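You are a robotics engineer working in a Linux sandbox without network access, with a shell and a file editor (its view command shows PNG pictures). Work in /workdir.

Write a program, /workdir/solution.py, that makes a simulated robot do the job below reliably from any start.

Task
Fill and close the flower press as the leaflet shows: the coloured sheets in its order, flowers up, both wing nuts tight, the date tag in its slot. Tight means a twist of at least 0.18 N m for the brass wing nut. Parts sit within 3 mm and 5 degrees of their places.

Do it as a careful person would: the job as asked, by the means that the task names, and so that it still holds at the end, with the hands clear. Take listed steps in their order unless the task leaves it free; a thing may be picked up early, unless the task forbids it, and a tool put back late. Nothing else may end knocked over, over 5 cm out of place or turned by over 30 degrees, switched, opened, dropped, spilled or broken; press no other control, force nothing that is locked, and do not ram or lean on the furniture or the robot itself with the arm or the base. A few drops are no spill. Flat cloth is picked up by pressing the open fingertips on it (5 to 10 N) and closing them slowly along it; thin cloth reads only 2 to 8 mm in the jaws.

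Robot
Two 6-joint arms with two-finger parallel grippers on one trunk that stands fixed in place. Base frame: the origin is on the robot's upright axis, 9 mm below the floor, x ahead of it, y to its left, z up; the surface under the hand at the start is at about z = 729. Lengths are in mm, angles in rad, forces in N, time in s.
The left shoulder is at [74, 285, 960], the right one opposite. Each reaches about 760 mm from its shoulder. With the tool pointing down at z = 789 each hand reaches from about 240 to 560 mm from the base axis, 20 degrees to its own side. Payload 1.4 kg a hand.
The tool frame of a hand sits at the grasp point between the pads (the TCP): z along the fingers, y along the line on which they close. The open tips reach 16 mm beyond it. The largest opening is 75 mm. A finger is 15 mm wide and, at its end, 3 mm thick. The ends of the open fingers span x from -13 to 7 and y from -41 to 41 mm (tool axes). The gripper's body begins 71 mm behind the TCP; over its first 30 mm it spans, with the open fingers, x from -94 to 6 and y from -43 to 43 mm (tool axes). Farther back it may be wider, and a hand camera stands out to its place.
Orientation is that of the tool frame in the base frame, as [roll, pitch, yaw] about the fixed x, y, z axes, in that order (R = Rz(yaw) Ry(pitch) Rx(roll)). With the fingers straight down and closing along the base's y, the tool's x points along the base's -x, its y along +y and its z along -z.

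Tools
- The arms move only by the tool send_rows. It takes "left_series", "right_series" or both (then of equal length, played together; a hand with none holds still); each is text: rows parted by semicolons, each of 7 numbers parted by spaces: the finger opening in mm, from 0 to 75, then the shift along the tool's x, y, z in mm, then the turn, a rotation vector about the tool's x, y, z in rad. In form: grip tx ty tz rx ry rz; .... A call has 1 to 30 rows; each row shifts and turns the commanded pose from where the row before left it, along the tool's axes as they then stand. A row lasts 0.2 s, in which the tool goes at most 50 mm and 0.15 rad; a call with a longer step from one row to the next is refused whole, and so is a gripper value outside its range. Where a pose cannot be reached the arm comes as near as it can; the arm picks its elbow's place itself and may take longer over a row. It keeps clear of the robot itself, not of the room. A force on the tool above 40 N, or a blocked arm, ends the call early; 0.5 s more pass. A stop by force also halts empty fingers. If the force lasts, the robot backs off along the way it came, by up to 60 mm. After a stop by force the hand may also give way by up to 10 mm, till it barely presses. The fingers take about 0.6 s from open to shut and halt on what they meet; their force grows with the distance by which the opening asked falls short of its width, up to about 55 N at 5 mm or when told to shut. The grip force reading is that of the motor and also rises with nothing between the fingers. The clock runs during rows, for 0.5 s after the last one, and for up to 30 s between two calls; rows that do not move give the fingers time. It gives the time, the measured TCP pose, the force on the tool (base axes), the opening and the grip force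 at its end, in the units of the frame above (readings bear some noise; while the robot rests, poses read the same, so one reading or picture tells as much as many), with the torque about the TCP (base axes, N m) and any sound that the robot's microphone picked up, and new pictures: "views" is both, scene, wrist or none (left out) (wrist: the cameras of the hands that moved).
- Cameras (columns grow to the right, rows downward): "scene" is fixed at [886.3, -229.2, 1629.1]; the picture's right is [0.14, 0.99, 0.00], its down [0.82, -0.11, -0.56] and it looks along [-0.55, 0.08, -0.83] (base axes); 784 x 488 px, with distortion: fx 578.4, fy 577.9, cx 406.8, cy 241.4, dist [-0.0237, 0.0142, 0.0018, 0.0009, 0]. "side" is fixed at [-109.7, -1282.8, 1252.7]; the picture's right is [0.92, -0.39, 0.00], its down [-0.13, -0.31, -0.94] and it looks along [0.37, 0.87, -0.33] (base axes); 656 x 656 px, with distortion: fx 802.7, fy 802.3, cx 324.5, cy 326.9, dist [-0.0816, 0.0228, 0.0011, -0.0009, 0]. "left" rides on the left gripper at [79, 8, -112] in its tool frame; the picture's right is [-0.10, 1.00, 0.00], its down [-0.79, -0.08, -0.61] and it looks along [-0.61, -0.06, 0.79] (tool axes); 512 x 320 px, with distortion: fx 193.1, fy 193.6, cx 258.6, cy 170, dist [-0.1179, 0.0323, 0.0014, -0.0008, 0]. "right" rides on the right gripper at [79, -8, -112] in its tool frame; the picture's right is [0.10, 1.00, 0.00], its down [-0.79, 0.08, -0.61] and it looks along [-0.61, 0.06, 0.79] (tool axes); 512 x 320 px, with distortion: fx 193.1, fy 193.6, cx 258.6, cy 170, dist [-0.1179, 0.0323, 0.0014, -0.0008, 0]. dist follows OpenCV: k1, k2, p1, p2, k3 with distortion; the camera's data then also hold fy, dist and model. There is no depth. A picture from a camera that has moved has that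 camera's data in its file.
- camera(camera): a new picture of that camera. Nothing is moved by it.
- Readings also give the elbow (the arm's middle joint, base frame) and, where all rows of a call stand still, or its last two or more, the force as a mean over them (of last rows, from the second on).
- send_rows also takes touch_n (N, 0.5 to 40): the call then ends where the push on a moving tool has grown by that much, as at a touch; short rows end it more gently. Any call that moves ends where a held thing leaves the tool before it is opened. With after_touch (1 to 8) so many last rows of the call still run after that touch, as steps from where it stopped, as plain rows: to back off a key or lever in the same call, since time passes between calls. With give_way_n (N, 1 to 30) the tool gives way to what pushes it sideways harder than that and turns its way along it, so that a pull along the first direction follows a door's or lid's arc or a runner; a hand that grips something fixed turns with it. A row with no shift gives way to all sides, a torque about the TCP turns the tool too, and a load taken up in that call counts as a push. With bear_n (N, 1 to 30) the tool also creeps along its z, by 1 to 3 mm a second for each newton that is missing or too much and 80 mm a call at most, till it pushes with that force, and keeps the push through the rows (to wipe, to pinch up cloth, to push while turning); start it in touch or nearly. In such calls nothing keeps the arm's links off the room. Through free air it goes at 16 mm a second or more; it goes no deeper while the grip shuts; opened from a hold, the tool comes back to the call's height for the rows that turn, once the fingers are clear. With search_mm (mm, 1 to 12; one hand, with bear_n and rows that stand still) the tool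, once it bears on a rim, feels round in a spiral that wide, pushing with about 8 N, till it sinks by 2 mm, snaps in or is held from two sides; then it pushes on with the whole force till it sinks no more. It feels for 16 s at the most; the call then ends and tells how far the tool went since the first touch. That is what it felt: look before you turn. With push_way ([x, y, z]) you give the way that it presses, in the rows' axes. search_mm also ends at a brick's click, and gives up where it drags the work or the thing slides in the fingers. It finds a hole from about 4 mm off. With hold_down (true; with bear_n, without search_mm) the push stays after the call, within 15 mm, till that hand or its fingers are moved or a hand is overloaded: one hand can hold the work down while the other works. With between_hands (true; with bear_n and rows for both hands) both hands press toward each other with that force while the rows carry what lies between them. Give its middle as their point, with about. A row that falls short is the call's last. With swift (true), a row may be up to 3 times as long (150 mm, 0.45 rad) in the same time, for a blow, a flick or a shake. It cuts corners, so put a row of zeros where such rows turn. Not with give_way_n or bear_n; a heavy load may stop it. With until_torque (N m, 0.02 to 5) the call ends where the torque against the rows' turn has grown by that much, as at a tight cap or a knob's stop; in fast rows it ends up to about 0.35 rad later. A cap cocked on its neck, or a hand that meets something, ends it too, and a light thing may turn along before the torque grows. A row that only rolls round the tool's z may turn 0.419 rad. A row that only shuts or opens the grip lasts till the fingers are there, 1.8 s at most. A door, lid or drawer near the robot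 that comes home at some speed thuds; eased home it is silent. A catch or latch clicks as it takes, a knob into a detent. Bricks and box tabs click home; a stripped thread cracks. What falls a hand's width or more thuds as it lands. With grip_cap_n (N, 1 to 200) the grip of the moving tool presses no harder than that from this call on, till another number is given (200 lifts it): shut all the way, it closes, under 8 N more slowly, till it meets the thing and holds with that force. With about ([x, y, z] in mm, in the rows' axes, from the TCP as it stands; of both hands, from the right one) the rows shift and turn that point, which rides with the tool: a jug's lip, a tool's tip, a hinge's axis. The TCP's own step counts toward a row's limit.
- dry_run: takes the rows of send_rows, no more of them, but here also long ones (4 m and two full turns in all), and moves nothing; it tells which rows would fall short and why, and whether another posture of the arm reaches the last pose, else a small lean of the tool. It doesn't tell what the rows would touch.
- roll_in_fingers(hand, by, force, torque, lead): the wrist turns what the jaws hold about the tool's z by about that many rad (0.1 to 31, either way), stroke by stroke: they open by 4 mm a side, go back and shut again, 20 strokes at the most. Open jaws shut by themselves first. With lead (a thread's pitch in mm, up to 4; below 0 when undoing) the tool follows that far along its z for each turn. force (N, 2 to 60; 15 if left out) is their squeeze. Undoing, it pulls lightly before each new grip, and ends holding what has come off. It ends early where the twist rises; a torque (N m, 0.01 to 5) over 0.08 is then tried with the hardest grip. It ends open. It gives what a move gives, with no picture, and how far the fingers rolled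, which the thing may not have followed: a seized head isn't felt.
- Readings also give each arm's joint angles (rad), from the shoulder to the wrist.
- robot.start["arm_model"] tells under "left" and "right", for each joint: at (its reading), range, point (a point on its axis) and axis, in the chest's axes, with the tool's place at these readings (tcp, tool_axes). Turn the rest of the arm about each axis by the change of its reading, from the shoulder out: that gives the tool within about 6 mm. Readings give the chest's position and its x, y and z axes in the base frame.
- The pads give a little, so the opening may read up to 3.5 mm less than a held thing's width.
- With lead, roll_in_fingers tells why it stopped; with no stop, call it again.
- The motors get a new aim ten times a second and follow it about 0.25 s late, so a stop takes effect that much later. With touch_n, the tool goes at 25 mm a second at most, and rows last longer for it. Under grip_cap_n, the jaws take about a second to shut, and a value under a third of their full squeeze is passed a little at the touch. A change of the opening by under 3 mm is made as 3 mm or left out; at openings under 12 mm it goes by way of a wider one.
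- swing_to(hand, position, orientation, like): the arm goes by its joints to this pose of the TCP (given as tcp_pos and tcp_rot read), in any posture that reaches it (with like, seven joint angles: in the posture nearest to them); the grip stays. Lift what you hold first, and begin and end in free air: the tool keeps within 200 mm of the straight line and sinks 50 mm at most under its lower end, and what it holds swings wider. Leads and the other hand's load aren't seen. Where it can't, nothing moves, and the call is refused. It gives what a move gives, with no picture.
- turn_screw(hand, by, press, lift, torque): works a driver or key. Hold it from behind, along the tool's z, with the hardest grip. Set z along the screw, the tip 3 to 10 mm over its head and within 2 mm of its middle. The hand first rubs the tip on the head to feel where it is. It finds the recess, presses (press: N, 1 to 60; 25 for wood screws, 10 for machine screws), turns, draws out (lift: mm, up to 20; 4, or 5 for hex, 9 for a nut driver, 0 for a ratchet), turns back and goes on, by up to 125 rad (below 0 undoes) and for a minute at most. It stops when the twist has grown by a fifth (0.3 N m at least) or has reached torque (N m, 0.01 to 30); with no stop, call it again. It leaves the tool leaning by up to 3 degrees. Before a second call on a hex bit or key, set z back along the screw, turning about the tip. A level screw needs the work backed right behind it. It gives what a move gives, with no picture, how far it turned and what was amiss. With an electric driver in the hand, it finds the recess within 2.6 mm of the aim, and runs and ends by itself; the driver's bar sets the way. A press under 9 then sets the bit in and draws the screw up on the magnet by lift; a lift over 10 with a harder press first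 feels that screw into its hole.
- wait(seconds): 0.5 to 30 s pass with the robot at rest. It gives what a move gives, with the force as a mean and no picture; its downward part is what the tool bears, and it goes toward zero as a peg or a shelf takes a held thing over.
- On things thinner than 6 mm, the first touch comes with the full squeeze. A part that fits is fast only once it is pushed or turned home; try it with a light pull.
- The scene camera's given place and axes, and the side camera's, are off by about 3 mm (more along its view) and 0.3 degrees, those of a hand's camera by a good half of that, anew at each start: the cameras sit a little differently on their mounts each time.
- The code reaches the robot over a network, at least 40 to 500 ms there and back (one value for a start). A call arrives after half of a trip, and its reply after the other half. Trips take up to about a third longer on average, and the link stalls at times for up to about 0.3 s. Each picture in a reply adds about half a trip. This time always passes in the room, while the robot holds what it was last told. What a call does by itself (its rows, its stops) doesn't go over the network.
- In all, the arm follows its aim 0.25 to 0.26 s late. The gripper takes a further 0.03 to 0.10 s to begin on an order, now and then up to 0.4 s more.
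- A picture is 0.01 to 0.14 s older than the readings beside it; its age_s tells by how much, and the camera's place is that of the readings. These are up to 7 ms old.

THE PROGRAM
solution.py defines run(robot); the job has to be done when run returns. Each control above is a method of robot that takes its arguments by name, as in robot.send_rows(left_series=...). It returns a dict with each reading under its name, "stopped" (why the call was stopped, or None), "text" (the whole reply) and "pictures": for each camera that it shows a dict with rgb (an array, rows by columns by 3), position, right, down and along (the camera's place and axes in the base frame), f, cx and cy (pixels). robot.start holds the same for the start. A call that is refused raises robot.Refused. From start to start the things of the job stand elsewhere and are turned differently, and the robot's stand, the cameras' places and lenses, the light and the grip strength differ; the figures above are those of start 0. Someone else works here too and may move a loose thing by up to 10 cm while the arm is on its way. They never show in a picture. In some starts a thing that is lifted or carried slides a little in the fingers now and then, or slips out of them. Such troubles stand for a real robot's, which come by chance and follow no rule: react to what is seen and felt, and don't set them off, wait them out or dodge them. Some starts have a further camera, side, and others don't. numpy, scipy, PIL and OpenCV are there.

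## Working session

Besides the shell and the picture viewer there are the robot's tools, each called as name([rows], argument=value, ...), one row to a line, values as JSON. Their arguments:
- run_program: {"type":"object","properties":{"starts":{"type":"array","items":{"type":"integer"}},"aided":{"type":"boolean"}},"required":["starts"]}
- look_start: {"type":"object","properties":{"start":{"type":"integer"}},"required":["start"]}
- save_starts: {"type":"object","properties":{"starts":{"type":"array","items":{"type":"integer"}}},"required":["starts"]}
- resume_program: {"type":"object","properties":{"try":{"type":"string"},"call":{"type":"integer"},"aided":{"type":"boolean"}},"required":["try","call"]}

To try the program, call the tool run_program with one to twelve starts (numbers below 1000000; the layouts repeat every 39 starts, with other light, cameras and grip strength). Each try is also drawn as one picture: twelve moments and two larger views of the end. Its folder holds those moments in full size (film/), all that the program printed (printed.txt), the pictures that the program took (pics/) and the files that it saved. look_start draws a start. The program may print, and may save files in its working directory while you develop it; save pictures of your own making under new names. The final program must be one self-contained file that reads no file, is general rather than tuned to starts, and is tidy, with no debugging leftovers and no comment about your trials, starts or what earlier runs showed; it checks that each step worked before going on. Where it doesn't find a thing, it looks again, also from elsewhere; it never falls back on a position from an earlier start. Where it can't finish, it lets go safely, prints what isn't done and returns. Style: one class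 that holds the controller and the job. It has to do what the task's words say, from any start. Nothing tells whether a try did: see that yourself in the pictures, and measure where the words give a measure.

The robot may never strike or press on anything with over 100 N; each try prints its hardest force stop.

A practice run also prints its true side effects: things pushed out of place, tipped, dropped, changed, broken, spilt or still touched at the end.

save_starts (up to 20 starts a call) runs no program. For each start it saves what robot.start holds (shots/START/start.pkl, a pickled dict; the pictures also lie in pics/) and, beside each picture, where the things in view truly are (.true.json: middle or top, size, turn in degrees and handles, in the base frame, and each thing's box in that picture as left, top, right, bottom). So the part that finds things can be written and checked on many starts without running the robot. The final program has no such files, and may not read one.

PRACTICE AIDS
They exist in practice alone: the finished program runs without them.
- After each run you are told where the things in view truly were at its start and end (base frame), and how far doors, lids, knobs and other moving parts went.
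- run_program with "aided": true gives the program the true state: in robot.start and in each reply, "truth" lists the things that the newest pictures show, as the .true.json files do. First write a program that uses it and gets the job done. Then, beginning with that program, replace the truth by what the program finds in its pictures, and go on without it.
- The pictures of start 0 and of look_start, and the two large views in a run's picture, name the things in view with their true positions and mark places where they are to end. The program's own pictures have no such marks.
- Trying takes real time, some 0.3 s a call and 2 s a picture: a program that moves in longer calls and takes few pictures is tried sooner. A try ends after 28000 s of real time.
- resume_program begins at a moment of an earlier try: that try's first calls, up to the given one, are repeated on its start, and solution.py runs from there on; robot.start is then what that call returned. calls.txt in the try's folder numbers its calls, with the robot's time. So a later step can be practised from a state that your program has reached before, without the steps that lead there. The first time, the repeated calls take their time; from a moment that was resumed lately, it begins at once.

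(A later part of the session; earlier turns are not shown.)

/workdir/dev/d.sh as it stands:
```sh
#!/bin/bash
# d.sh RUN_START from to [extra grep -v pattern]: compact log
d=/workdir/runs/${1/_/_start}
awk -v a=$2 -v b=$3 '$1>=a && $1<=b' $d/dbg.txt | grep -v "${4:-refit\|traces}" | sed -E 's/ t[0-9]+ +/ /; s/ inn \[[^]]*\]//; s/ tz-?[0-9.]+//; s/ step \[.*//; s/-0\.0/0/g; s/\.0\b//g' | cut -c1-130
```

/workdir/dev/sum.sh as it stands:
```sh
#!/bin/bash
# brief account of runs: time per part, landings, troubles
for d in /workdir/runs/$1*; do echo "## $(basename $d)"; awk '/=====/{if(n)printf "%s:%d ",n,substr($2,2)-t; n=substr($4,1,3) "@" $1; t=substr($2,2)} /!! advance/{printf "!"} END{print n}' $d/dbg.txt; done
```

run_program(starts=[160,169,182,186,178,187,156,193])

```text
start 160: the program ran to its end; ended at 1928 s after 948 calls; force stops 0; side effects: none; picture: runs/033_start160/film.png
truly, at the start (base frame, mm): corrugated spacer middle [405.0, 261.0, 750.0], turned -90.0 degrees; daisy blotter sheet middle [586.0, -229.0, 749.0], turned -90.0 degrees; corrugated spacer middle [495.0, 261.0, 750.0], turned -90.0 degrees; violet blotter sheet middle [406.0, -229.0, 749.0], turned -90.0 degrees; corrugated spacer middle [585.0, 261.0, 750.0], turned -90.0 degrees; poppy blotter sheet middle [676.0, -229.0, 749.0], turned -90.0 degrees; corrugated spacer middle [675.0, 261.0, 750.0], turned -90.0 degrees; fern blotter sheet middle [496.0, -229.0, 749.0], turned -90.0 degrees; corrugated spacer middle [614.0, 16.0, 750.0], turned -90.0 degrees; flower press top middle [696.0, 16.0, 754.0], turned -90.0 degrees; brass washer middle [416.0, 71.0, 749.0], turned -90.0 degrees; brass washer middle [416.0, -39.0, 749.0], turned -90.0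 degrees; date tag middle [416.0, 16.0, 763.0], turned -90.0 degrees; brass wing nut middle [469.0, 137.0, 746.0], turned 145.0 degrees; brass wing nut middle [339.0, -123.0, 738.0], turned 0.0 degrees; flower press base middle [529.0, 16.0, 775.0], turned -90.0 degrees
truly, at the end (base frame, mm): corrugated spacer middle [530.0, 16.0, 754.0], turned -90.0 degrees; daisy blotter sheet middle [530.0, 16.0, 757.0], turned -90.0 degrees; corrugated spacer middle [529.0, 16.0, 760.0], turned -90.0 degrees; violet blotter sheet middle [529.0, 16.0, 763.0], turned -90.0 degrees; corrugated spacer middle [529.0, 15.0, 766.0], turned -90.0 degrees; poppy blotter sheet middle [528.0, 15.0, 769.0], turned -90.0 degrees; corrugated spacer middle [528.0, 16.0, 778.0], turned -90.0 degrees; fern blotter sheet middle [529.0, 15.0, 775.0], turned -90.0 degrees; corrugated spacer middle [529.0, 16.0, 772.0], turned -90.0 degrees; flower press top middle [528.0, 15.0, 786.0], turned -90.0 degrees; brass washer middle [529.0, 93.0, 793.0], turned -67.0 degrees; brass washer middle [528.0, -62.0, 793.0], turned 90.0 degrees; date tag middle [529.0, 16.0, 808.0], turned -90.0 degrees; brass wing nut middle [529.0, 94.0, 802.0], turned 139.0 degrees; brass wing nut middle [529.0, -62.0, 802.0], turned 19.0 degrees; badge press lever middle [450.0, 561.0, 1077.0], turned to -0.0 degrees (shut 0.0, open 70.0)
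truly, parts that move: badge press lever turns from 0 (shut) to 70 (open) degrees: -0 at the start, -0 to -0 on the way, -0 at the end; badge press ram slides from 0 (shut) to 52 (open) mm: -0 at the start, -0 to -0 on the way, -0 at the end
calls 948 real 3042 s, of it robot 2965 s

start 169: the program ran to its end; ended at 1813 s after 810 calls; force stops 0; side effects: none; picture: runs/033_start169/film.png
truly, at the start (base frame, mm): corrugated spacer middle [376.0, 215.0, 734.0], turned -86.0 degrees; daisy blotter sheet middle [588.0, -262.0, 733.0], turned -86.0 degrees; corrugated spacer middle [466.0, 221.0, 734.0], turned -86.0 degrees; violet blotter sheet middle [409.0, -274.0, 733.0], turned -86.0 degrees; corrugated spacer middle [556.0, 227.0, 734.0], turned -86.0 degrees; poppy blotter sheet middle [678.0, -256.0, 733.0], turned -86.0 degrees; corrugated spacer middle [646.0, 233.0, 734.0], turned -86.0 degrees; fern blotter sheet middle [498.0, -268.0, 733.0], turned -86.0 degrees; corrugated spacer middle [600.0, -15.0, 734.0], turned -86.0 degrees; flower press top middle [682.0, -10.0, 738.0], turned -86.0 degrees; brass washer middle [399.0, 26.0, 732.0], turned -86.0 degrees; brass washer middle [406.0, -83.0, 732.0], turned -86.0 degrees; date tag middle [402.0, -28.0, 747.0], turned -86.0 degrees; brass wing nut middle [346.0, -85.0, 729.0], turned 158.0 degrees; brass wing nut middle [336.0, 12.0, 729.0], turned 154.0 degrees; flower press base middle [515.0, -21.0, 759.0], turned -86.0 degrees
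truly, at the end (base frame, mm): corrugated spacer middle [515.0, -21.0, 738.0], turned -87.0 degrees; daisy blotter sheet middle [514.0, -21.0, 741.0], turned -86.0 degrees; corrugated spacer middle [516.0, -22.0, 744.0], turned -86.0 degrees; violet blotter sheet middle [515.0, -21.0, 747.0], turned -86.0 degrees; corrugated spacer middle [515.0, -21.0, 750.0], turned -87.0 degrees; poppy blotter sheet middle [515.0, -22.0, 753.0], turned -87.0 degrees; corrugated spacer middle [515.0, -22.0, 761.0], turned -86.0 degrees; fern blotter sheet middle [515.0, -21.0, 758.0], turned -86.0 degrees; corrugated spacer middle [515.0, -21.0, 755.0], turned -86.0 degrees; flower press top middle [515.0, -21.0, 769.0], turned -87.0 degrees; brass washer middle [510.0, 57.0, 777.0], turned -27.0 degrees; brass washer middle [520.0, -99.0, 777.0], turned -86.0 degrees; date tag middle [514.0, -21.0, 791.0], turned -87.0 degrees; brass wing nut middle [520.0, -99.0, 786.0], turned 156.0 degrees; brass wing nut middle [510.0, 57.0, 786.0], turned 110.0 degrees; badge press lever middle [401.0, 518.0, 1060.0], turned to -0.0 degrees (shut 0.0, open 70.0)
truly, parts that move: badge press lever turns from 0 (shut) to 70 (open) degrees: -0 at the start, -0 to -0 on the way, -0 at the end
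calls 810 real 2958 s, of it robot 2897 s

start 182: the program ran to its end; ended at 2102 s after 970 calls; force stops 0; side effects: none; picture: runs/033_start182/film.png
truly, at the start (base frame, mm): corrugated spacer middle [377.0, 256.0, 746.0], turned -85.0 degrees; daisy blotter sheet middle [600.0, -216.0, 745.0], turned -85.0 degrees; corrugated spacer middle [467.0, 264.0, 746.0], turned -85.0 degrees; violet blotter sheet middle [420.0, -232.0, 745.0], turned -85.0 degrees; corrugated spacer middle [556.0, 272.0, 746.0], turned -85.0 degrees; poppy blotter sheet middle [689.0, -208.0, 745.0], turned -85.0 degrees; corrugated spacer middle [646.0, 280.0, 746.0], turned -85.0 degrees; fern blotter sheet middle [510.0, -224.0, 745.0], turned -85.0 degrees; corrugated spacer middle [606.0, 30.0, 746.0], turned -85.0 degrees; flower press top middle [687.0, 38.0, 750.0], turned -85.0 degrees; brass washer middle [404.0, 68.0, 744.0], turned -85.0 degrees; brass washer middle [413.0, -42.0, 744.0], turned -85.0 degrees; date tag middle [409.0, 13.0, 759.0], turned -85.0 degrees; brass wing nut middle [457.0, 74.0, 741.0], turned -117.0 degrees; brass wing nut middle [376.0, -81.0, 741.0], turned -150.0 degrees; badge press lever middle [395.0, 559.0, 1072.0], turned to -0.0 degrees (shut 0.0, open 70.0)
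truly, at the end (base frame, mm): corrugated spacer middle [522.0, 23.0, 750.0], turned -85.0 degrees; daisy blotter sheet middle [522.0, 24.0, 753.0], turned -85.0 degrees; corrugated spacer middle [522.0, 24.0, 756.0], turned -85.0 degrees; violet blotter sheet middle [521.0, 22.0, 759.0], turned -85.0 degrees; corrugated spacer middle [521.0, 23.0, 762.0], turned -85.0 degrees; poppy blotter sheet middle [521.0, 22.0, 765.0], turned -85.0 degrees; corrugated spacer middle [521.0, 23.0, 773.0], turned -85.0 degrees; fern blotter sheet middle [522.0, 22.0, 771.0], turned -85.0 degrees; corrugated spacer middle [521.0, 23.0, 768.0], turned -85.0 degrees; flower press top middle [522.0, 23.0, 781.0], turned -85.0 degrees; brass washer middle [515.0, 101.0, 789.0], turned -115.0 degrees; brass washer middle [528.0, -54.0, 789.0], turned 73.0 degrees; date tag middle [522.0, 23.0, 803.0], turned -85.0 degrees; brass wing nut middle [515.0, 101.0, 798.0], turned -67.0 degrees; brass wing nut middle [528.0, -54.0, 798.0], turned -35.0 degrees; badge press lever middle [395.0, 559.0, 1072.0], turned to -0.0 degrees (shut 0.0, open 70.0)
truly, parts that move: badge press lever turns from 0 (shut) to 70 (open) degrees: -0 at the start, -0 to -0 on the way, -0 at the end
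calls 970 real 3388 s, of it robot 3315 s

start 186: the program ran to its end; ended at 1411 s after 698 calls; force stops 0; side effects: none; picture: runs/033_start186/film.png
truly, at the start (base frame, mm): corrugated spacer middle [243.0, 159.0, 734.0], turned -94.0 degrees; daisy blotter sheet middle [388.0, -342.0, 733.0], turned -94.0 degrees; corrugated spacer middle [333.0, 153.0, 734.0], turned -94.0 degrees; violet blotter sheet middle [208.0, -329.0, 733.0], turned -94.0 degrees; corrugated spacer middle [423.0, 146.0, 734.0], turned -94.0 degrees; poppy blotter sheet middle [477.0, -349.0, 733.0], turned -94.0 degrees; corrugated spacer middle [512.0, 140.0, 734.0], turned -94.0 degrees; fern blotter sheet middle [298.0, -336.0, 733.0], turned -94.0 degrees; corrugated spacer middle [433.0, -100.0, 734.0], turned -94.0 degrees; flower press top middle [515.0, -106.0, 738.0], turned -94.0 degrees; brass washer middle [240.0, -31.0, 733.0], turned -94.0 degrees; brass washer middle [232.0, -141.0, 733.0], turned -94.0 degrees; date tag middle [236.0, -86.0, 747.0], turned -94.0 degrees; brass wing nut middle [180.0, -210.0, 730.0], turned -33.0 degrees; brass wing nut middle [266.0, -92.0, 730.0], turned 171.0 degrees; flower press base middle [348.0, -94.0, 759.0], turned -94.0 degrees
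truly, at the end (base frame, mm): corrugated spacer middle [348.0, -94.0, 738.0], turned -94.0 degrees; daisy blotter sheet middle [347.0, -93.0, 741.0], turned -94.0 degrees; corrugated spacer middle [348.0, -94.0, 744.0], turned -94.0 degrees; violet blotter sheet middle [349.0, -93.0, 747.0], turned -94.0 degrees; corrugated spacer middle [348.0, -94.0, 750.0], turned -94.0 degrees; poppy blotter sheet middle [348.0, -93.0, 753.0], turned -94.0 degrees; corrugated spacer middle [348.0, -94.0, 762.0], turned -94.0 degrees; fern blotter sheet middle [348.0, -93.0, 759.0], turned -94.0 degrees; corrugated spacer middle [347.0, -94.0, 756.0], turned -94.0 degrees; flower press top middle [348.0, -94.0, 770.0], turned -94.0 degrees; brass washer middle [353.0, -16.0, 777.0], turned -101.0 degrees; brass washer middle [342.0, -172.0, 777.0], turned -94.0 degrees; date tag middle [348.0, -94.0, 792.0], turned -94.0 degrees; brass wing nut middle [342.0, -171.0, 786.0], turned -46.0 degrees; brass wing nut middle [354.0, -16.0, 786.0], turned -73.0 degrees; badge press lever middle [309.0, 455.0, 1061.0], turned to -0.0 degrees (shut 0.0, open 70.0)
truly, parts that move: badge press lever turns from 0 (shut) to 70 (open) degrees: -0 at the start, -0 to -0 on the way, -0 at the end
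calls 698 real 2394 s, of it robot 2306 s

start 178: the program ran to its end; ended at 1721 s after 862 calls; force stops 0; side effects: none; picture: runs/033_start178/film.png
truly, at the start (base frame, mm): corrugated spacer middle [372.0, 178.0, 748.0], turned -91.0 degrees; daisy blotter sheet middle [546.0, -314.0, 747.0], turned -91.0 degrees; corrugated spacer middle [462.0, 177.0, 748.0], turned -91.0 degrees; violet blotter sheet middle [366.0, -312.0, 747.0], turned -91.0 degrees; corrugated spacer middle [552.0, 176.0, 748.0], turned -91.0 degrees; poppy blotter sheet middle [636.0, -315.0, 747.0], turned -91.0 degrees; corrugated spacer middle [642.0, 174.0, 748.0], turned -91.0 degrees; fern blotter sheet middle [456.0, -313.0, 747.0], turned -91.0 degrees; corrugated spacer middle [577.0, -70.0, 748.0], turned -91.0 degrees; flower press top middle [659.0, -71.0, 752.0], turned -91.0 degrees; brass washer middle [380.0, -12.0, 747.0], turned -91.0 degrees; brass washer middle [378.0, -122.0, 747.0], turned -91.0 degrees; date tag middle [379.0, -67.0, 761.0], turned -91.0 degrees; brass wing nut middle [305.0, 89.0, 737.0], turned -169.0 degrees; brass wing nut middle [324.0, -39.0, 744.0], turned 57.0 degrees; flower press base middle [492.0, -69.0, 773.0], turned -91.0 degrees
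truly, at the end (base frame, mm): corrugated spacer middle [492.0, -68.0, 752.0], turned -91.0 degrees; daisy blotter sheet middle [492.0, -68.0, 755.0], turned -91.0 degrees; corrugated spacer middle [492.0, -68.0, 758.0], turned -91.0 degrees; violet blotter sheet middle [492.0, -68.0, 761.0], turned -91.0 degrees; corrugated spacer middle [492.0, -68.0, 764.0], turned -91.0 degrees; poppy blotter sheet middle [492.0, -68.0, 767.0], turned -91.0 degrees; corrugated spacer middle [492.0, -69.0, 776.0], turned -91.0 degrees; fern blotter sheet middle [492.0, -69.0, 773.0], turned -91.0 degrees; corrugated spacer middle [492.0, -69.0, 770.0], turned -91.0 degrees; flower press top middle [492.0, -69.0, 784.0], turned -91.0 degrees; brass washer middle [494.0, 9.0, 791.0], turned 172.0 degrees; brass washer middle [491.0, -146.0, 791.0], turned -61.0 degrees; date tag middle [493.0, -69.0, 806.0], turned -91.0 degrees; brass wing nut middle [493.0, 10.0, 800.0], turned 78.0 degrees; brass wing nut middle [491.0, -146.0, 800.0], turned -15.0 degrees; badge press lever middle [421.0, 477.0, 1074.0], turned to -0.0 degrees (shut 0.0, open 70.0)
truly, parts that move: badge press lever turns from 0 (shut) to 70 (open) degrees: -0 at the start, -0 to -0 on the way, -0 at the end
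calls 862 real 2832 s, of it robot 2754 s

start 187: the program ran to its end; ended at 1999 s after 892 calls; force stops 0; side effects: none; picture: runs/033_start187/film.png
truly, at the start (base frame, mm): corrugated spacer middle [365.0, 270.0, 743.0], turned -92.0 degrees; daisy blotter sheet middle [525.0, -227.0, 742.0], turned -92.0 degrees; corrugated spacer middle [455.0, 267.0, 743.0], turned -92.0 degrees; violet blotter sheet middle [345.0, -219.0, 742.0], turned -92.0 degrees; corrugated spacer middle [545.0, 263.0, 743.0], turned -92.0 degrees; poppy blotter sheet middle [615.0, -230.0, 742.0], turned -92.0 degrees; corrugated spacer middle [635.0, 259.0, 743.0], turned -92.0 degrees; fern blotter sheet middle [435.0, -223.0, 742.0], turned -92.0 degrees; corrugated spacer middle [563.0, 17.0, 743.0], turned -92.0 degrees; flower press top middle [645.0, 14.0, 747.0], turned -92.0 degrees; brass washer middle [367.0, 80.0, 741.0], turned -92.0 degrees; brass washer middle [363.0, -30.0, 741.0], turned -92.0 degrees; date tag middle [365.0, 25.0, 756.0], turned -92.0 degrees; brass wing nut middle [599.0, -111.0, 738.0], turned 3.0 degrees; brass wing nut middle [398.0, 133.0, 738.0], turned -51.0 degrees; flower press base middle [478.0, 21.0, 768.0], turned -92.0 degrees
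truly, at the end (base frame, mm): corrugated spacer middle [478.0, 20.0, 747.0], turned -92.0 degrees; daisy blotter sheet middle [479.0, 21.0, 750.0], turned -92.0 degrees; corrugated spacer middle [479.0, 20.0, 753.0], turned -92.0 degrees; violet blotter sheet middle [479.0, 19.0, 756.0], turned -92.0 degrees; corrugated spacer middle [479.0, 21.0, 759.0], turned -92.0 degrees; poppy blotter sheet middle [479.0, 21.0, 762.0], turned -92.0 degrees; corrugated spacer middle [478.0, 20.0, 771.0], turned -92.0 degrees; fern blotter sheet middle [479.0, 20.0, 768.0], turned -92.0 degrees; corrugated spacer middle [479.0, 19.0, 765.0], turned -92.0 degrees; flower press top middle [479.0, 19.0, 778.0], turned -92.0 degrees; brass washer middle [481.0, 98.0, 786.0], turned -121.0 degrees; brass washer middle [475.0, -58.0, 786.0], turned -62.0 degrees; date tag middle [614.0, 13.0, 733.0], turned -92.0 degrees; brass wing nut middle [475.0, -58.0, 795.0], turned -17.0 degrees; brass wing nut middle [482.0, 98.0, 795.0], turned -132.0 degrees; badge press lever middle [422.0, 568.0, 1069.0], turned to -0.0 degrees (shut 0.0, open 70.0)
truly, parts that move: badge press lever turns from 0 (shut) to 70 (open) degrees: -0 at the start, -0 to -0 on the way, -0 at the end
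Stopped: no hand can take the tag as it lies. Not done: tag.
calls 892 real 3711 s, of it robot 3576 s

start 156: the program ran to its end; ended at 1594 s after 674 calls; force stops 0; side effects: none; picture: runs/033_start156/film.png
truly, at the start (base frame, mm): corrugated spacer middle [305.0, 81.0, 748.0], turned -94.0 degrees; daisy blotter sheet middle [447.0, -422.0, 747.0], turned -94.0 degrees; corrugated spacer middle [395.0, 74.0, 748.0], turned -94.0 degrees; violet blotter sheet middle [268.0, -408.0, 747.0], turned -94.0 degrees; corrugated spacer middle [485.0, 67.0, 748.0], turned -94.0 degrees; poppy blotter sheet middle [537.0, -428.0, 747.0], turned -94.0 degrees; corrugated spacer middle [574.0, 60.0, 748.0], turned -94.0 degrees; fern blotter sheet middle [357.0, -415.0, 747.0], turned -94.0 degrees; corrugated spacer middle [494.0, -179.0, 748.0], turned -94.0 degrees; flower press top middle [575.0, -186.0, 752.0], turned -94.0 degrees; brass washer middle [300.0, -109.0, 746.0], turned -94.0 degrees; brass washer middle [292.0, -219.0, 746.0], turned -94.0 degrees; date tag middle [296.0, -164.0, 761.0], turned -94.0 degrees; brass wing nut middle [338.0, -287.0, 743.0], turned -44.0 degrees; brass wing nut middle [350.0, -165.0, 743.0], turned -20.0 degrees; flower press base middle [409.0, -173.0, 773.0], turned -94.0 degrees
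truly, at the end (base frame, mm): corrugated spacer middle [408.0, -172.0, 752.0], turned -95.0 degrees; daisy blotter sheet middle [408.0, -173.0, 755.0], turned -95.0 degrees; corrugated spacer middle [409.0, -172.0, 758.0], turned -95.0 degrees; violet blotter sheet middle [408.0, -173.0, 761.0], turned -95.0 degrees; corrugated spacer middle [409.0, -173.0, 764.0], turned -95.0 degrees; poppy blotter sheet middle [409.0, -172.0, 767.0], turned -95.0 degrees; corrugated spacer middle [408.0, -173.0, 775.0], turned -95.0 degrees; fern blotter sheet middle [408.0, -172.0, 773.0], turned -95.0 degrees; corrugated spacer middle [409.0, -173.0, 770.0], turned -95.0 degrees; flower press top middle [408.0, -172.0, 783.0], turned -95.0 degrees; brass washer middle [415.0, -95.0, 791.0], turned -133.0 degrees; brass washer middle [402.0, -250.0, 791.0], turned -95.0 degrees; date tag middle [409.0, -172.0, 805.0], turned -95.0 degrees; brass wing nut middle [403.0, -250.0, 800.0], turned -69.0 degrees; brass wing nut middle [415.0, -95.0, 800.0], turned -45.0 degrees; badge press lever middle [373.0, 376.0, 1074.0], turned to -0.0 degrees (shut 0.0, open 70.0)
truly, parts that move: badge press lever turns from 0 (shut) to 70 (open) degrees: -0 at the start, -0 to -0 on the way, -0 at the end
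calls 674 real 2733 s, of it robot 2661 s

start 193: the program ran to its end; ended at 1507 s after 741 calls; force stops 0; side effects: none; picture: runs/033_start193/film.png
truly, at the start (base frame, mm): corrugated spacer middle [332.0, 231.0, 737.0], turned -94.0 degrees; daisy blotter sheet middle [481.0, -269.0, 736.0], turned -94.0 degrees; corrugated spacer middle [421.0, 226.0, 737.0], turned -94.0 degrees; violet blotter sheet middle [301.0, -258.0, 736.0], turned -94.0 degrees; corrugated spacer middle [511.0, 220.0, 737.0], turned -94.0 degrees; poppy blotter sheet middle [571.0, -274.0, 736.0], turned -94.0 degrees; corrugated spacer middle [601.0, 215.0, 737.0], turned -94.0 degrees; fern blotter sheet middle [391.0, -263.0, 736.0], turned -94.0 degrees; corrugated spacer middle [524.0, -26.0, 737.0], turned -94.0 degrees; flower press top middle [606.0, -31.0, 741.0], turned -94.0 degrees; brass washer middle [330.0, 41.0, 736.0], turned -94.0 degrees; brass washer middle [323.0, -69.0, 736.0], turned -94.0 degrees; date tag middle [326.0, -14.0, 750.0], turned -94.0 degrees; brass wing nut middle [262.0, -62.0, 733.0], turned 85.0 degrees; brass wing nut middle [433.0, -147.0, 733.0], turned 161.0 degrees; badge press lever middle [395.0, 528.0, 1063.0], turned to -0.0 degrees (shut 0.0, open 70.0)
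truly, at the end (base frame, mm): corrugated spacer middle [439.0, -20.0, 741.0], turned -93.0 degrees; daisy blotter sheet middle [440.0, -20.0, 744.0], turned -94.0 degrees; corrugated spacer middle [439.0, -20.0, 747.0], turned -94.0 degrees; violet blotter sheet middle [440.0, -20.0, 750.0], turned -94.0 degrees; corrugated spacer middle [440.0, -21.0, 753.0], turned -94.0 degrees; poppy blotter sheet middle [439.0, -21.0, 756.0], turned -94.0 degrees; corrugated spacer middle [440.0, -20.0, 765.0], turned -94.0 degrees; fern blotter sheet middle [440.0, -20.0, 762.0], turned -94.0 degrees; corrugated spacer middle [440.0, -19.0, 759.0], turned -94.0 degrees; flower press top middle [439.0, -20.0, 773.0], turned -94.0 degrees; brass washer middle [453.0, 68.0, 780.0], turned -111.0 degrees; brass washer middle [434.0, -97.0, 780.0], turned -132.0 degrees; date tag middle [440.0, -20.0, 795.0], turned -94.0 degrees; brass wing nut middle [445.0, 57.0, 789.0], turned 96.0 degrees; brass wing nut middle [434.0, -98.0, 789.0], turned -164.0 degrees; badge press lever middle [395.0, 528.0, 1063.0], turned to -0.0 degrees (shut 0.0, open 70.0)
truly, parts that move: badge press lever turns from 0 (shut) to 70 (open) degrees: -0 at the start, -0 to -0 on the way, -0 at the end
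calls 741 real 3000 s, of it robot 2928 s
```

```bash
cd /workdir/dev && ./sum.sh 033 | cut -c1-420; grep -h "^#" ../runs/033_start187/dbg.txt ../runs/033_start193/dbg.txt | cut -c1-120 | uniq -c
```

```text
## 033_start156
spa@27:51 pin@51:45 spa@73:49 yel@97:48 spa@121:48 blu@145:52 spa@171:35 gre@190:36 spa@209:38 spa@224:65 top@252:41 was@272:54 was@300:43 nut@322:34 nut@337:64 tig@364:348 nut@491:54 tig@522:319 tig@634:22 tag@647:39 tag@667
## 033_start160
spa@26:54 pin@56:60 spa@90:41 yel@112:49 spa@138:54 blu@169:30 blu@182:55 spa@211:27 spa@224:57 gre@255:39 spa@275:32 spa@290:58 top@324:27 top@338:37 top@354:41 top@372:85 was@412:29 was@431:47 nut@457:31 nut@471:53 tig@501:323 nut@651:34 nut@666:62 tig@698:429 tig@903:23 tag@915:41 tag@939
## 033_start169
spa@26:54 pin@54:29 pin@66:66 spa@100:51 yel@126:54 spa@153:42 blu@173:29 blu@184:72 spa@222:17 spa@231:59 gre@258:52 spa@285:26 spa@295:62 top@326:18 top@335:45 top@351:49 top@368:67 was@399:39 was@420:46 nut@444:44 tig@466:294 nut@584:50 tig@610:365 tig@767:25 tag@779:48 tag@803
## 033_start178
spa@29:44 pin@52:39 spa@77:31 yel@96:30 spa@115:52 blu@145:24 blu@155:69 spa@193:49 gre@225:40 spa@249:35 spa@263:61 top@294:20 top@304:46 was@331:58 !was@363:22 !was@371:20 was@379:43 was@405:36 nut@426:31 nut@440:54 tig@469:423 nut@679:36 tig@700:275 tig@816:25 tag@830:42 tag@854
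## 033_start182
spa@26:48 pin@51:28 pin@63:57 spa@91:58 yel@121:47 spa@144:46 blu@166:38 blu@183:70 spa@219:28 spa@232:59 gre@260:54 spa@289:31 spa@302:52 top@327:21 top@338:42 top@354:44 top@371:39 top@388:52 was@412:55 was@445:64 nut@479:43 nut@497:51 tig@523:317 nut@648:72 tig@686:491 tig@917:31 tag@933:50 tag@961
## 033_start186
spa@26:52 pin@56:39 spa@77:43 yel@101:23 yel@111:42 spa@142:43 blu@166:44 spa@191:30 gre@212:31 spa@233:42 top@257:42 was@282:41 was@306:46 nut@335:37 nut@351:47 tig@379:274 nut@495:35 nut@512:48 tig@538:288 tig@654:23 tag@666:41 tag@690
## 033_start187
spa@26:49 pin@49:45 spa@71:42 yel@92:57 spa@122:52 blu@149:28 blu@161:48 spa@185:47 gre@210:56 spa@240:29 spa@252:56 top@281:29 top@295:56 was@326:31 was@345:40 nut@366:45 tig@390:309 nut@517:38 nut@533:58 tig@562:330 tig@701:24 tag@713:33 !tag@733:155 !tag@826:52 !tag@846:31 !tag@856:24 !tag@861:28 !tag@867:28 !tag@873:28 !tag@879:28 !tag@885
## 033_start193
spa@26:50 pin@52:45 spa@77:44 yel@101:46 spa@126:47 blu@152:46 spa@177:29 gre@196:36 spa@219:23 spa@229:43 top@253:26 top@264:48 was@292:61 was@330:39 nut@352:55 tig@387:285 nut@511:33 nut@526:54 tig@556:303 tig@679:39 tag@701:53 tag@733
      1 #   STOP 494 stopped in row 8 (left hand): the torque grew by the amount asked; the commanded pose is now the measured o
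      1 #   STOP 689 stopped in row 5 (right hand): the torque grew by the amount asked; the commanded pose is now the measured 
      1 #   STOP 708 stopped in row 3 (left hand): the torque grew by the amount asked; the commanded pose is now the measured o
      1 # Trying again: the tag doesn't go in.
      1 # Trying again: the fingers didn't close on the tag as they should.
      6 # Trying again: no hand can take the tag as it lies.
      1 #   STOP 493 stopped in row 6 (left hand): the torque grew by the amount asked; the commanded pose is now the measured o
      1 #   STOP 658 stopped in row 24 (right hand): the torque grew by the amount asked; the commanded pose is now the measured
      1 #   STOP 673 stopped in row 3 (right hand): the torque grew by the amount asked; the commanded pose is now the measured 
      1 #   STOP 692 stopped in row 3 (left hand): the torque grew by the amount asked; the commanded pose is now the measured o
```

View /workdir/runs/033_start193/film.png

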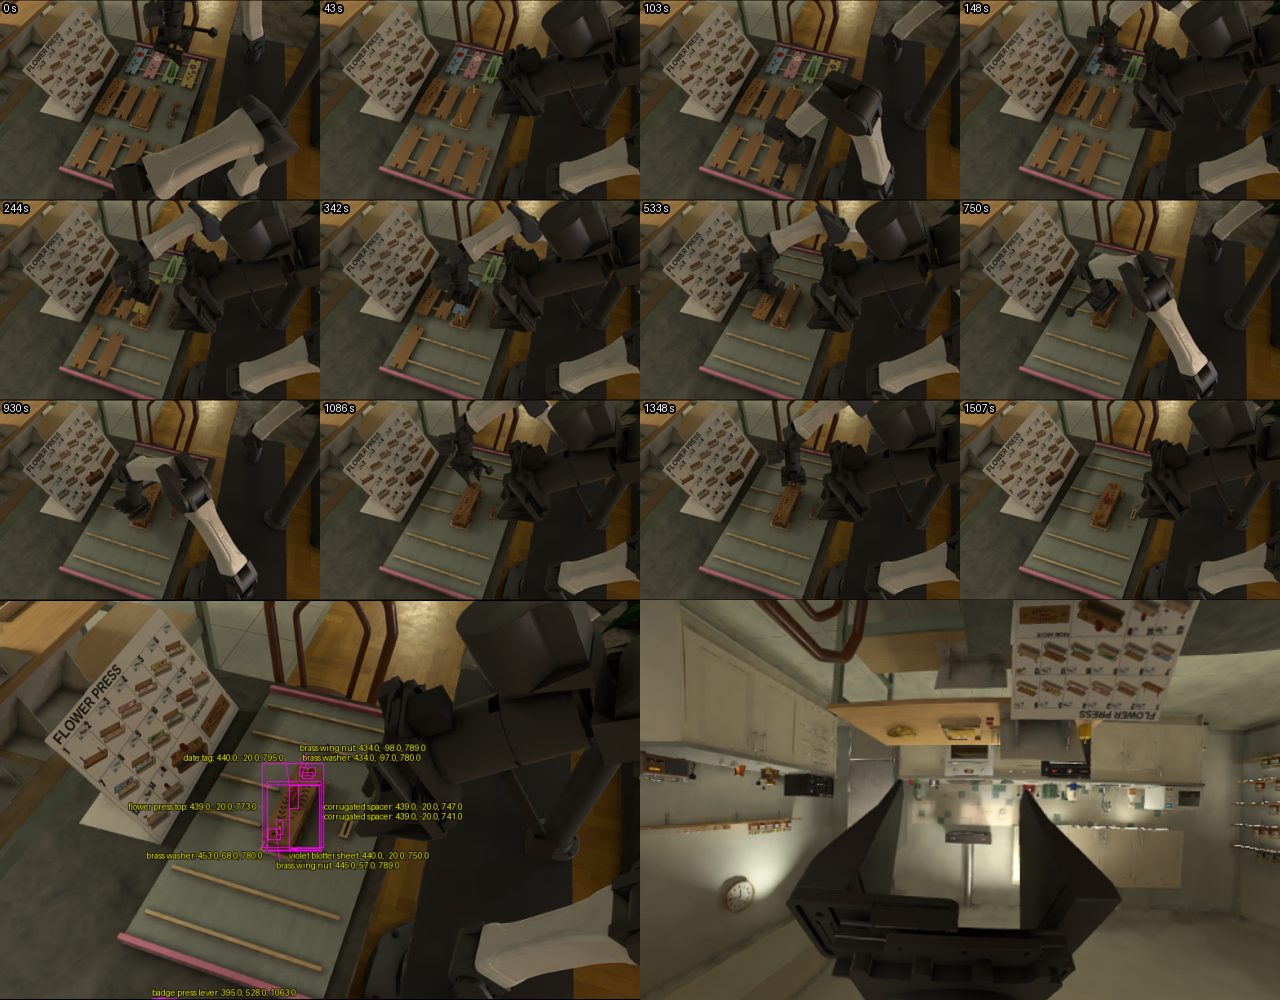

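```bash
cd /workdir/dev && ./d.sh 033_193 292 330 traces; echo; ./d.sh 033_187 713 760 traces
```

```text
292 look r [1.5 -29.8 65.9 89.7 12.3 -0.2] n163 0.64 o73.9 F [0 0.5 -3.1]
292 refit top [0.8 1 42.7 0.2 0.3 0] n96 0.92
292 refit top [0.7 0 41.2 0 0 0] n87 0.83
292 seated True [0.7 0 41.2 0 0 0]
292 ===== washer
292 approach left washer [-113 55.2 22 -90 0 0] 36 
295 look l [-111.9 55.5 49.7 -90.1 0.1 -0.1] n161 0.95 o35.6 F [-1.7 1 1.7]
295 refit washer [-113.2 53.8 9 0 0 0] n50 1.00
295 refitW washer [-113.2 53.8 9 0 0 -1.3] n50 1.00
297 look l [-114.2 52.9 33.9 -89.9 0 -0.1] n138 0.94 o35.6 F [-0.5 0.3 1.8]
297 refit washer [-113.2 53.7 9 0 0 0] n50 1.00
297 refitW washer [-113.2 53.7 9 0 0 0] n50 1.00
299 look l [-113.3 54.1 32.6 -89.9 -0.3 0.1] n140 0.96 o35.6 F [0.8 -1 0.3]
299 refit washer [-113.2 53.9 9 0 0 0] n50 1.00
299 refitW washer [-113.2 53.9 9 0 0 -0.5] n50 1.00
299 shift [0 0 -10.6]
301 grip 0 21.1 16.4
302 look l [-112.4 52.9 21.3 -90.2 0 -0.1] n120 0.94 o21.1 F [0 -0.2 0.7]
302 shift [0 0 20]
304 look l [-113.3 53.9 36.7 -90.2 -0.1 0.1] n140 0.97 o21.1 F [-0.8 1.5 -2.9]
304 refit washer [-113.4 54.8 24.5 0.1 0.1 -0.2] n17 0.68
304 refitW washer [-113.4 51.8 21.1 -1.3 0 -0.2] n26 1.00
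304 insert [0.1 78.2 87.3 -120 0 0]
306 look l [0.9 79.5 104.7 -120.2 0.1 0] n281 0.94 o21.1 F [-5 3.9 0.6]
306 refit washer [-0.2 77.6 89.1 -1.5 0.3 -30.2] n9 0.36
306 refitW washer [-0.2 77.6 89.1 -1.5 0.3 -30.2] n8 0.25
306 refit top [0.5 0.2 41.2 0 0 0] n33 0.90
308 look l [2.1 79.6 94.5 -120 0 -0.4] n275 0.96 o21.1 F [-5.3 3.6 1.3]
308 refit washer [1.2 77.8 78.9 -1.6 -0.1 -30] n16 0.64
308 refitW washer [-2.5 71.2 83.5 -9 1.8 -29.9] n10 0.38
308 refit top [0.3 0.4 41.2 0 0 0.4] n21 0.81
310 look l [1.1 80 94.7 -119.4 0 -0.2] n270 0.95 o21.1 F [-4.7 3.8 0.1]
310 refit washer [0.1 78.2 79.1 -1.5 0.1 -29.4] n11 0.44
310 refitW washer [0.1 78.2 79.1 -1.4 0.1 -29.4] n11 0.35
310 refit top [0.1 0.6 41.2 0 0 0.3] n24 0.89
310 sink washer 8.5 [0.3 -0.4 4.8 0.3 -0.4 4.8]
310 shift [0 0 -13.3]
312 look l [1 80.5 85.5 -119.5 -0.2 0] n262 0.95 o21.1 F [-0.4 -0.1 7.4]
312 refit washer [-0.1 78.7 69.9 -1.3 0.2 -29.5] n1 0.04
312 refitW washer [-0.1 78.7 69.9 -1.3 0.2 -29.5] n2 0.08
312 sunk False [0.1 0.1 -4.4 0.1 0.1 -4.4] F [-0.4 -0.1 7.4]
312 shift [0 0 20]
314 look l [0.6 81.4 95.9 -119.6 -0.1 0.3] n272 0.96 o21.1 F [1 -0.9 -2.4]
314 refit washer [-0.6 79.6 80.3 -1.3 0.5 -29.6] n0 0.00
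314 refitW washer [-0.6 79.6 80.3 -1.3 0.5 -29.6] n9 0.29
316 look l [0.4 80.6 95.5 -119.9 -1.5 0.2] n277 0.97 o21.1 F [1.2 -0.5 1.1]
316 refit washer [-0.5 79.1 79.9 0.1 0.1 -29.9] n1 0.04
316 refitW washer [-0.5 79.1 79.9 0.1 0.1 -29.9] n9 0.30
316 refit top [0.1 0.8 41.2 0 0 0] n26 0.95
316 sink washer 8.5 [-0.6 0.4 5.6 -0.6 0.4 5.6]
316 shift [0 0 -14.1]
318 look l [1.5 80.5 85.5 -119.9 -1.5 0] n266 0.95 o21.1 F [-3.7 1.5 7.3]
318 refit washer [0.7 79 69.9 0 -0.1 -29.9] n2 0.08
318 refitW washer [0.7 79 69.9 0 -0.1 -29.9] n6 0.24
318 sunk False [0.6 0.3 -4.4 0.6 0.3 -4.4] F [-3.7 1.5 7.3]
318 shift [0 0 20]
320 look l [2 80.7 96.5 -119.8 -1.6 0.1] n279 0.97 o21.1 F [0.4 0.9 -1.9]
320 refit washer [1.1 79.2 80.9 0.1 0 -29.8] n1 0.04
320 refitW washer [1.1 79.2 80.9 0.1 0 -29.8] n10 0.33
322 look l [3.9 78.3 95.2 -120.1 -1.5 -0.1] n272 0.96 o21.1 F [-5 2.4 -0.4]
322 refit washer [3.1 76.8 79.5 0 -0.2 -30.1] n2 0.08
322 refitW washer [3.1 76.8 79.5 0 -0.2 -30.1] n8 0.26
322 refit top [0.1 1 41.2 0 0 0.1] n20 0.78
324 look l [0.8 81.1 96 -119.9 -1.5 -0.1] n277 0.96 o21.1 F [-0.1 0.2 2]
324 refit washer [0 79.6 80.3 0.1 -0.2 -29.9] n0 0.00
324 refitW washer [0 79.6 80.3 0.1 -0.2 -29.9] n10 0.33
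324 refit top [0.2 1.1 41.2 0 0 0] n28 0.97
324 sink washer 8.5 [-0.2 0.6 6 -0.2 0.6 6]
324 shift [0 0 -14.5]
326 look l [0.8 81.5 84.5 -119.9 -1.6 -0.1] n269 0.96 o21.1 F [0.2 -0.6 6.8]
326 refit washer [0 80.2 68.7 0.2 -0.2 -29.9] n14 0.54
326 refitW washer [0 80.1 68.8 0.1 -0.2 -29.9] n7 0.18
326 sunk True [-0.2 1.1 -5.6 -0.2 1.1 -5.6] F [0.2 -0.6 6.8]
326 shift [0 0 -13.5]
327 pre-open [0.8 84.2 71.4 -119.8 -2.1 0.3] F [1.1 0.7 6.1] T [01  0.03  0.05]
328 grip 36 36 0.1
328 shift [0 0 20]
330 look l [1.7 82.4 80.7 -119.8 -1.6 0.5] n269 0.93 o36 F [-0.6 -0.6 -1.6]
330 refit washer [0.5 78.1 51.7 0.1 -0.1 -29.8] n20 0.71
330 refit washer [0.2 78.5 53.2 0 0 -29.8] n17 0.61
330 seated True [0.2 78.5 53.2 0 0 -29.8]
330 ===== washer
330 approach right washer [-113.2 -55 22 0 0 0] 36 

713 look l [-3 81.1 89.5 -45 11.3 0.2] n226 0.93 o44.2 F [0.3 0 -2]
713 refit nut [-0.5 77.7 55.8 -0.2 -0.4 -43.3] n39 0.63
713 refit nut [-0.7 77.9 56.2 0 0 -43.2] n38 0.62
713 seated True [-0.7 77.9 56.2 0 0 -43.2]
713 ===== tag
713 approach left tag [-113 2.7 47.1 -90 12 0] 18 
715 look l [-108.6 -6.5 77.7 -85.5 11.7 -0.4] n191 0.98 o18.2 F [-0.2 -0.6 2.4]
715 refit tag [-113.5 0 0 0 0 0] n69 0.95
715 refitW tag [-113.7 1.3 0 0 0 -0.2] n73 1.00
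717 look l [-114.1 2.4 65.8 -90.1 11.8 0.3] n174 0.98 o18.2 F [-1.7 0.4 0.8]
717 refit tag [-113.7 0.1 0 0 0 0] n69 0.92
717 refitW tag [-113.9 0.3 0 0 0 -0.6] n72 0.96
717 shift [0 0 -18.7]
719 grip 0 3 51.7
720 look l [-113.9 2.5 46 -90.1 12 0.1] n147 0.94 o3 F [-2.9 2.4 1.6]
720 shift [0 0 20]
722 look l [-113.1 2.6 61.2 -90.2 11.9 0.4] n173 0.98 o3 F [3 -1.9 -1.2]
722 refitW tag [-113.5 0.2 15.3 0.2 0.4 -0.1] n34 0.86
722 insert [0 2.7 100.3 -90 12 0]
724 look l [-0.7 10.9 115 -90.1 12.1 0.3] n273 0.98 o3 F [-3.9 1.9 0.7]
724 refitW tag [-0.9 8.1 69.1 0.1 0.3 -0.1] n34 0.86
724 refit top [-0.6 -0.2 41.2 0 0 -0.1] n69 1.00
726 look l [1.1 3.9 102.4 -90.1 12.1 -0.2] n271 0.96 o3 F [0 -0.4 1.4]
726 refitW tag [1 1.8 56.3 0.1 0 -0.1] n39 0.94
726 refit top [-0.6 -0.2 41.2 0 0 -0.1] n67 0.97
728 look l [-0.5 1.9 101.8 -90.2 12 0.1] n272 0.96 o3 F [-5.5 3 -1.2]
728 refitW tag [-0.8 -0.5 55.8 0.2 0.2 -0.1] n36 0.88
728 refit top [-0.6 -0.2 41.2 0 0 -0.1] n69 1.00
728 sink tag 8.5 [-0.2 -0.2 2.7 -0.2 -0.2 2.6]
728 shift [0 0 -11.2]
730 look l [-0.1 2.6 91.7 -90.1 11.7 0.3] n272 0.97 o3 F [-6.2 3.9 1.8]
730 refitW tag [-0.7 -0.5 45.9 0.3 0.5 0] n32 0.95
730 sunk True [-0.1 -0.3 -7.2 -0.1 -0.3 -7.4] F [-6.2 3.9 1.8]
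730 shift [0 0 -1.7]
731 pre-open [-0.2 2.5 91.1 -90.2 11.5 0.3] F [-7.1 4.1 3.3] T [02  0.    0.01]
732 grip 18 18.2 0.1
732 shift [0 0 20]
733 ===== tag
733 find tag
735 look l [5.9 9.3 103.2 59.8 0.4 -0.1] n283 0.96 o74.9 F [-3.1 1.5 0.7]
738 look l [-6.7 -12.7 97.8 -120.1 0.7 -0.1] n267 0.94 o74.9 F [-4.4 3.5 -0.4]
738 refitW tag [-1.7 -0.4 43.3 -0.1 7.2 -0.5] n128 0.86
738 recognise True tag [-1.7 -0.4 43.3 -0.1 7.2 -0.5] tilt 7
740 look l [-7.3 7 105.3 -59.8 25 -0.5] n215 0.88 o74.9 F [0.3 -0.1 2.2]
740 refitW tag [-2 -0.4 43.7 0.8 7.5 0.1] n216 0.91
740 recognise True tag [-2 -0.4 43.7 0.8 7.5 0.1] tilt 7
740 approach left tag [3.2 1.7 90.5 -89.9 12 0] 18 
742 look l [4.2 4.3 113.1 -90 11.8 0.5] n263 0.97 o18.5 F [-1 0.3 -1.4]
742 refit tag [-1.8 -0.4 43.7 0.8 7.5 0.1] n69 0.94
742 refitW tag [-1.5 -0.4 43.7 0.8 7.5 0.8] n72 0.98
744 look l [4.7 0.4 114.7 -89.7 12.1 -0.3] n264 0.97 o18.5 F [0.8 0.6 1.8]
744 refit tag [-1.7 -0.4 43.7 0.8 7.5 0.1] n60 0.82
744 refitW tag [-1.5 0 43.7 0.8 7.5 0.9] n65 0.87
746 look l [3.7 -0.2 107.9 -89.9 12.1 -0.2] n263 0.97 o18.5 F [-0.2 0.3 -0.3]
746 refit tag [-1.6 -0.4 43.7 0.8 7.5 0.2] n61 0.81
746 refitW tag [-1.2 -0.1 43.7 0.7 7.5 1.9] n62 0.82
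748 look l [3.4 2.6 110.5 -89.6 11.9 0.1] n263 0.98 o18.5 F [-7 5 0.5]
748 refit tag [-1.6 -0.4 43.7 0.8 7.5 0.2] n58 0.78
748 refitW tag [-1 -0.3 43.7 0.7 7.5 2.5] n56 0.76
748 shift [0 0 -20]
750 grip 0 3 50.6
751 look l [0.8 2.2 89 -89.7 12 1.2] n267 0.96 o3 F [-7.4 4.5 0]
751 shift [0 0 20]
753 look l [2.8 0.9 103 -89.8 12.2 0.7] n275 0.97 o3 F [1.9 -1.7 -2.1]
753 refitW tag [-2.9 -1.9 57.7 0.6 8.1 0.2] n3 0.08
753 insert [-0.9 2.8 100.2 -89.9 12.8 -7.5]
755 look l [-0.7 2.3 115.3 -89.7 13 -7.8] n271 0.96 o3 F [0.9 -0.7 3.2]
755 refitW tag [0.3 -1 69.8 -0.2 -0.3 0.1] n1 0.04
755 refit top [-0.4 -0.3 41.2 0 0 0.1] n71 0.95
757 look l [-1.6 2.9 103.1 -89.8 12.8 -7.3] n264 0.95 o3 F [-0.8 -0.9 1.5]
757 refitW tag [-1 -0.3 57.5 0 0.2 0.1] n1 0.04
757 refit top [-0.4 -0.3 41.2 0 0 0.1] n69 1.00
757 sink tag 8.5 [-0.6 0 4.3 -0.6 0 4.3]
757 shift [0 0 -12.8]
759 look l [-1.8 4.1 97.5 -89.8 12.9 -7.4] n260 0.95 o3 F [-5.1 4 10]
759 refitW tag [-1.1 0.9 51.9 -0.1 0.1 0.1] n2 0.08
759 sunk False [-0.6 1.2 -1.3 -0.6 1.2 -1.2] F [-5.1 4 10]
759 shift [0 0 20]
```

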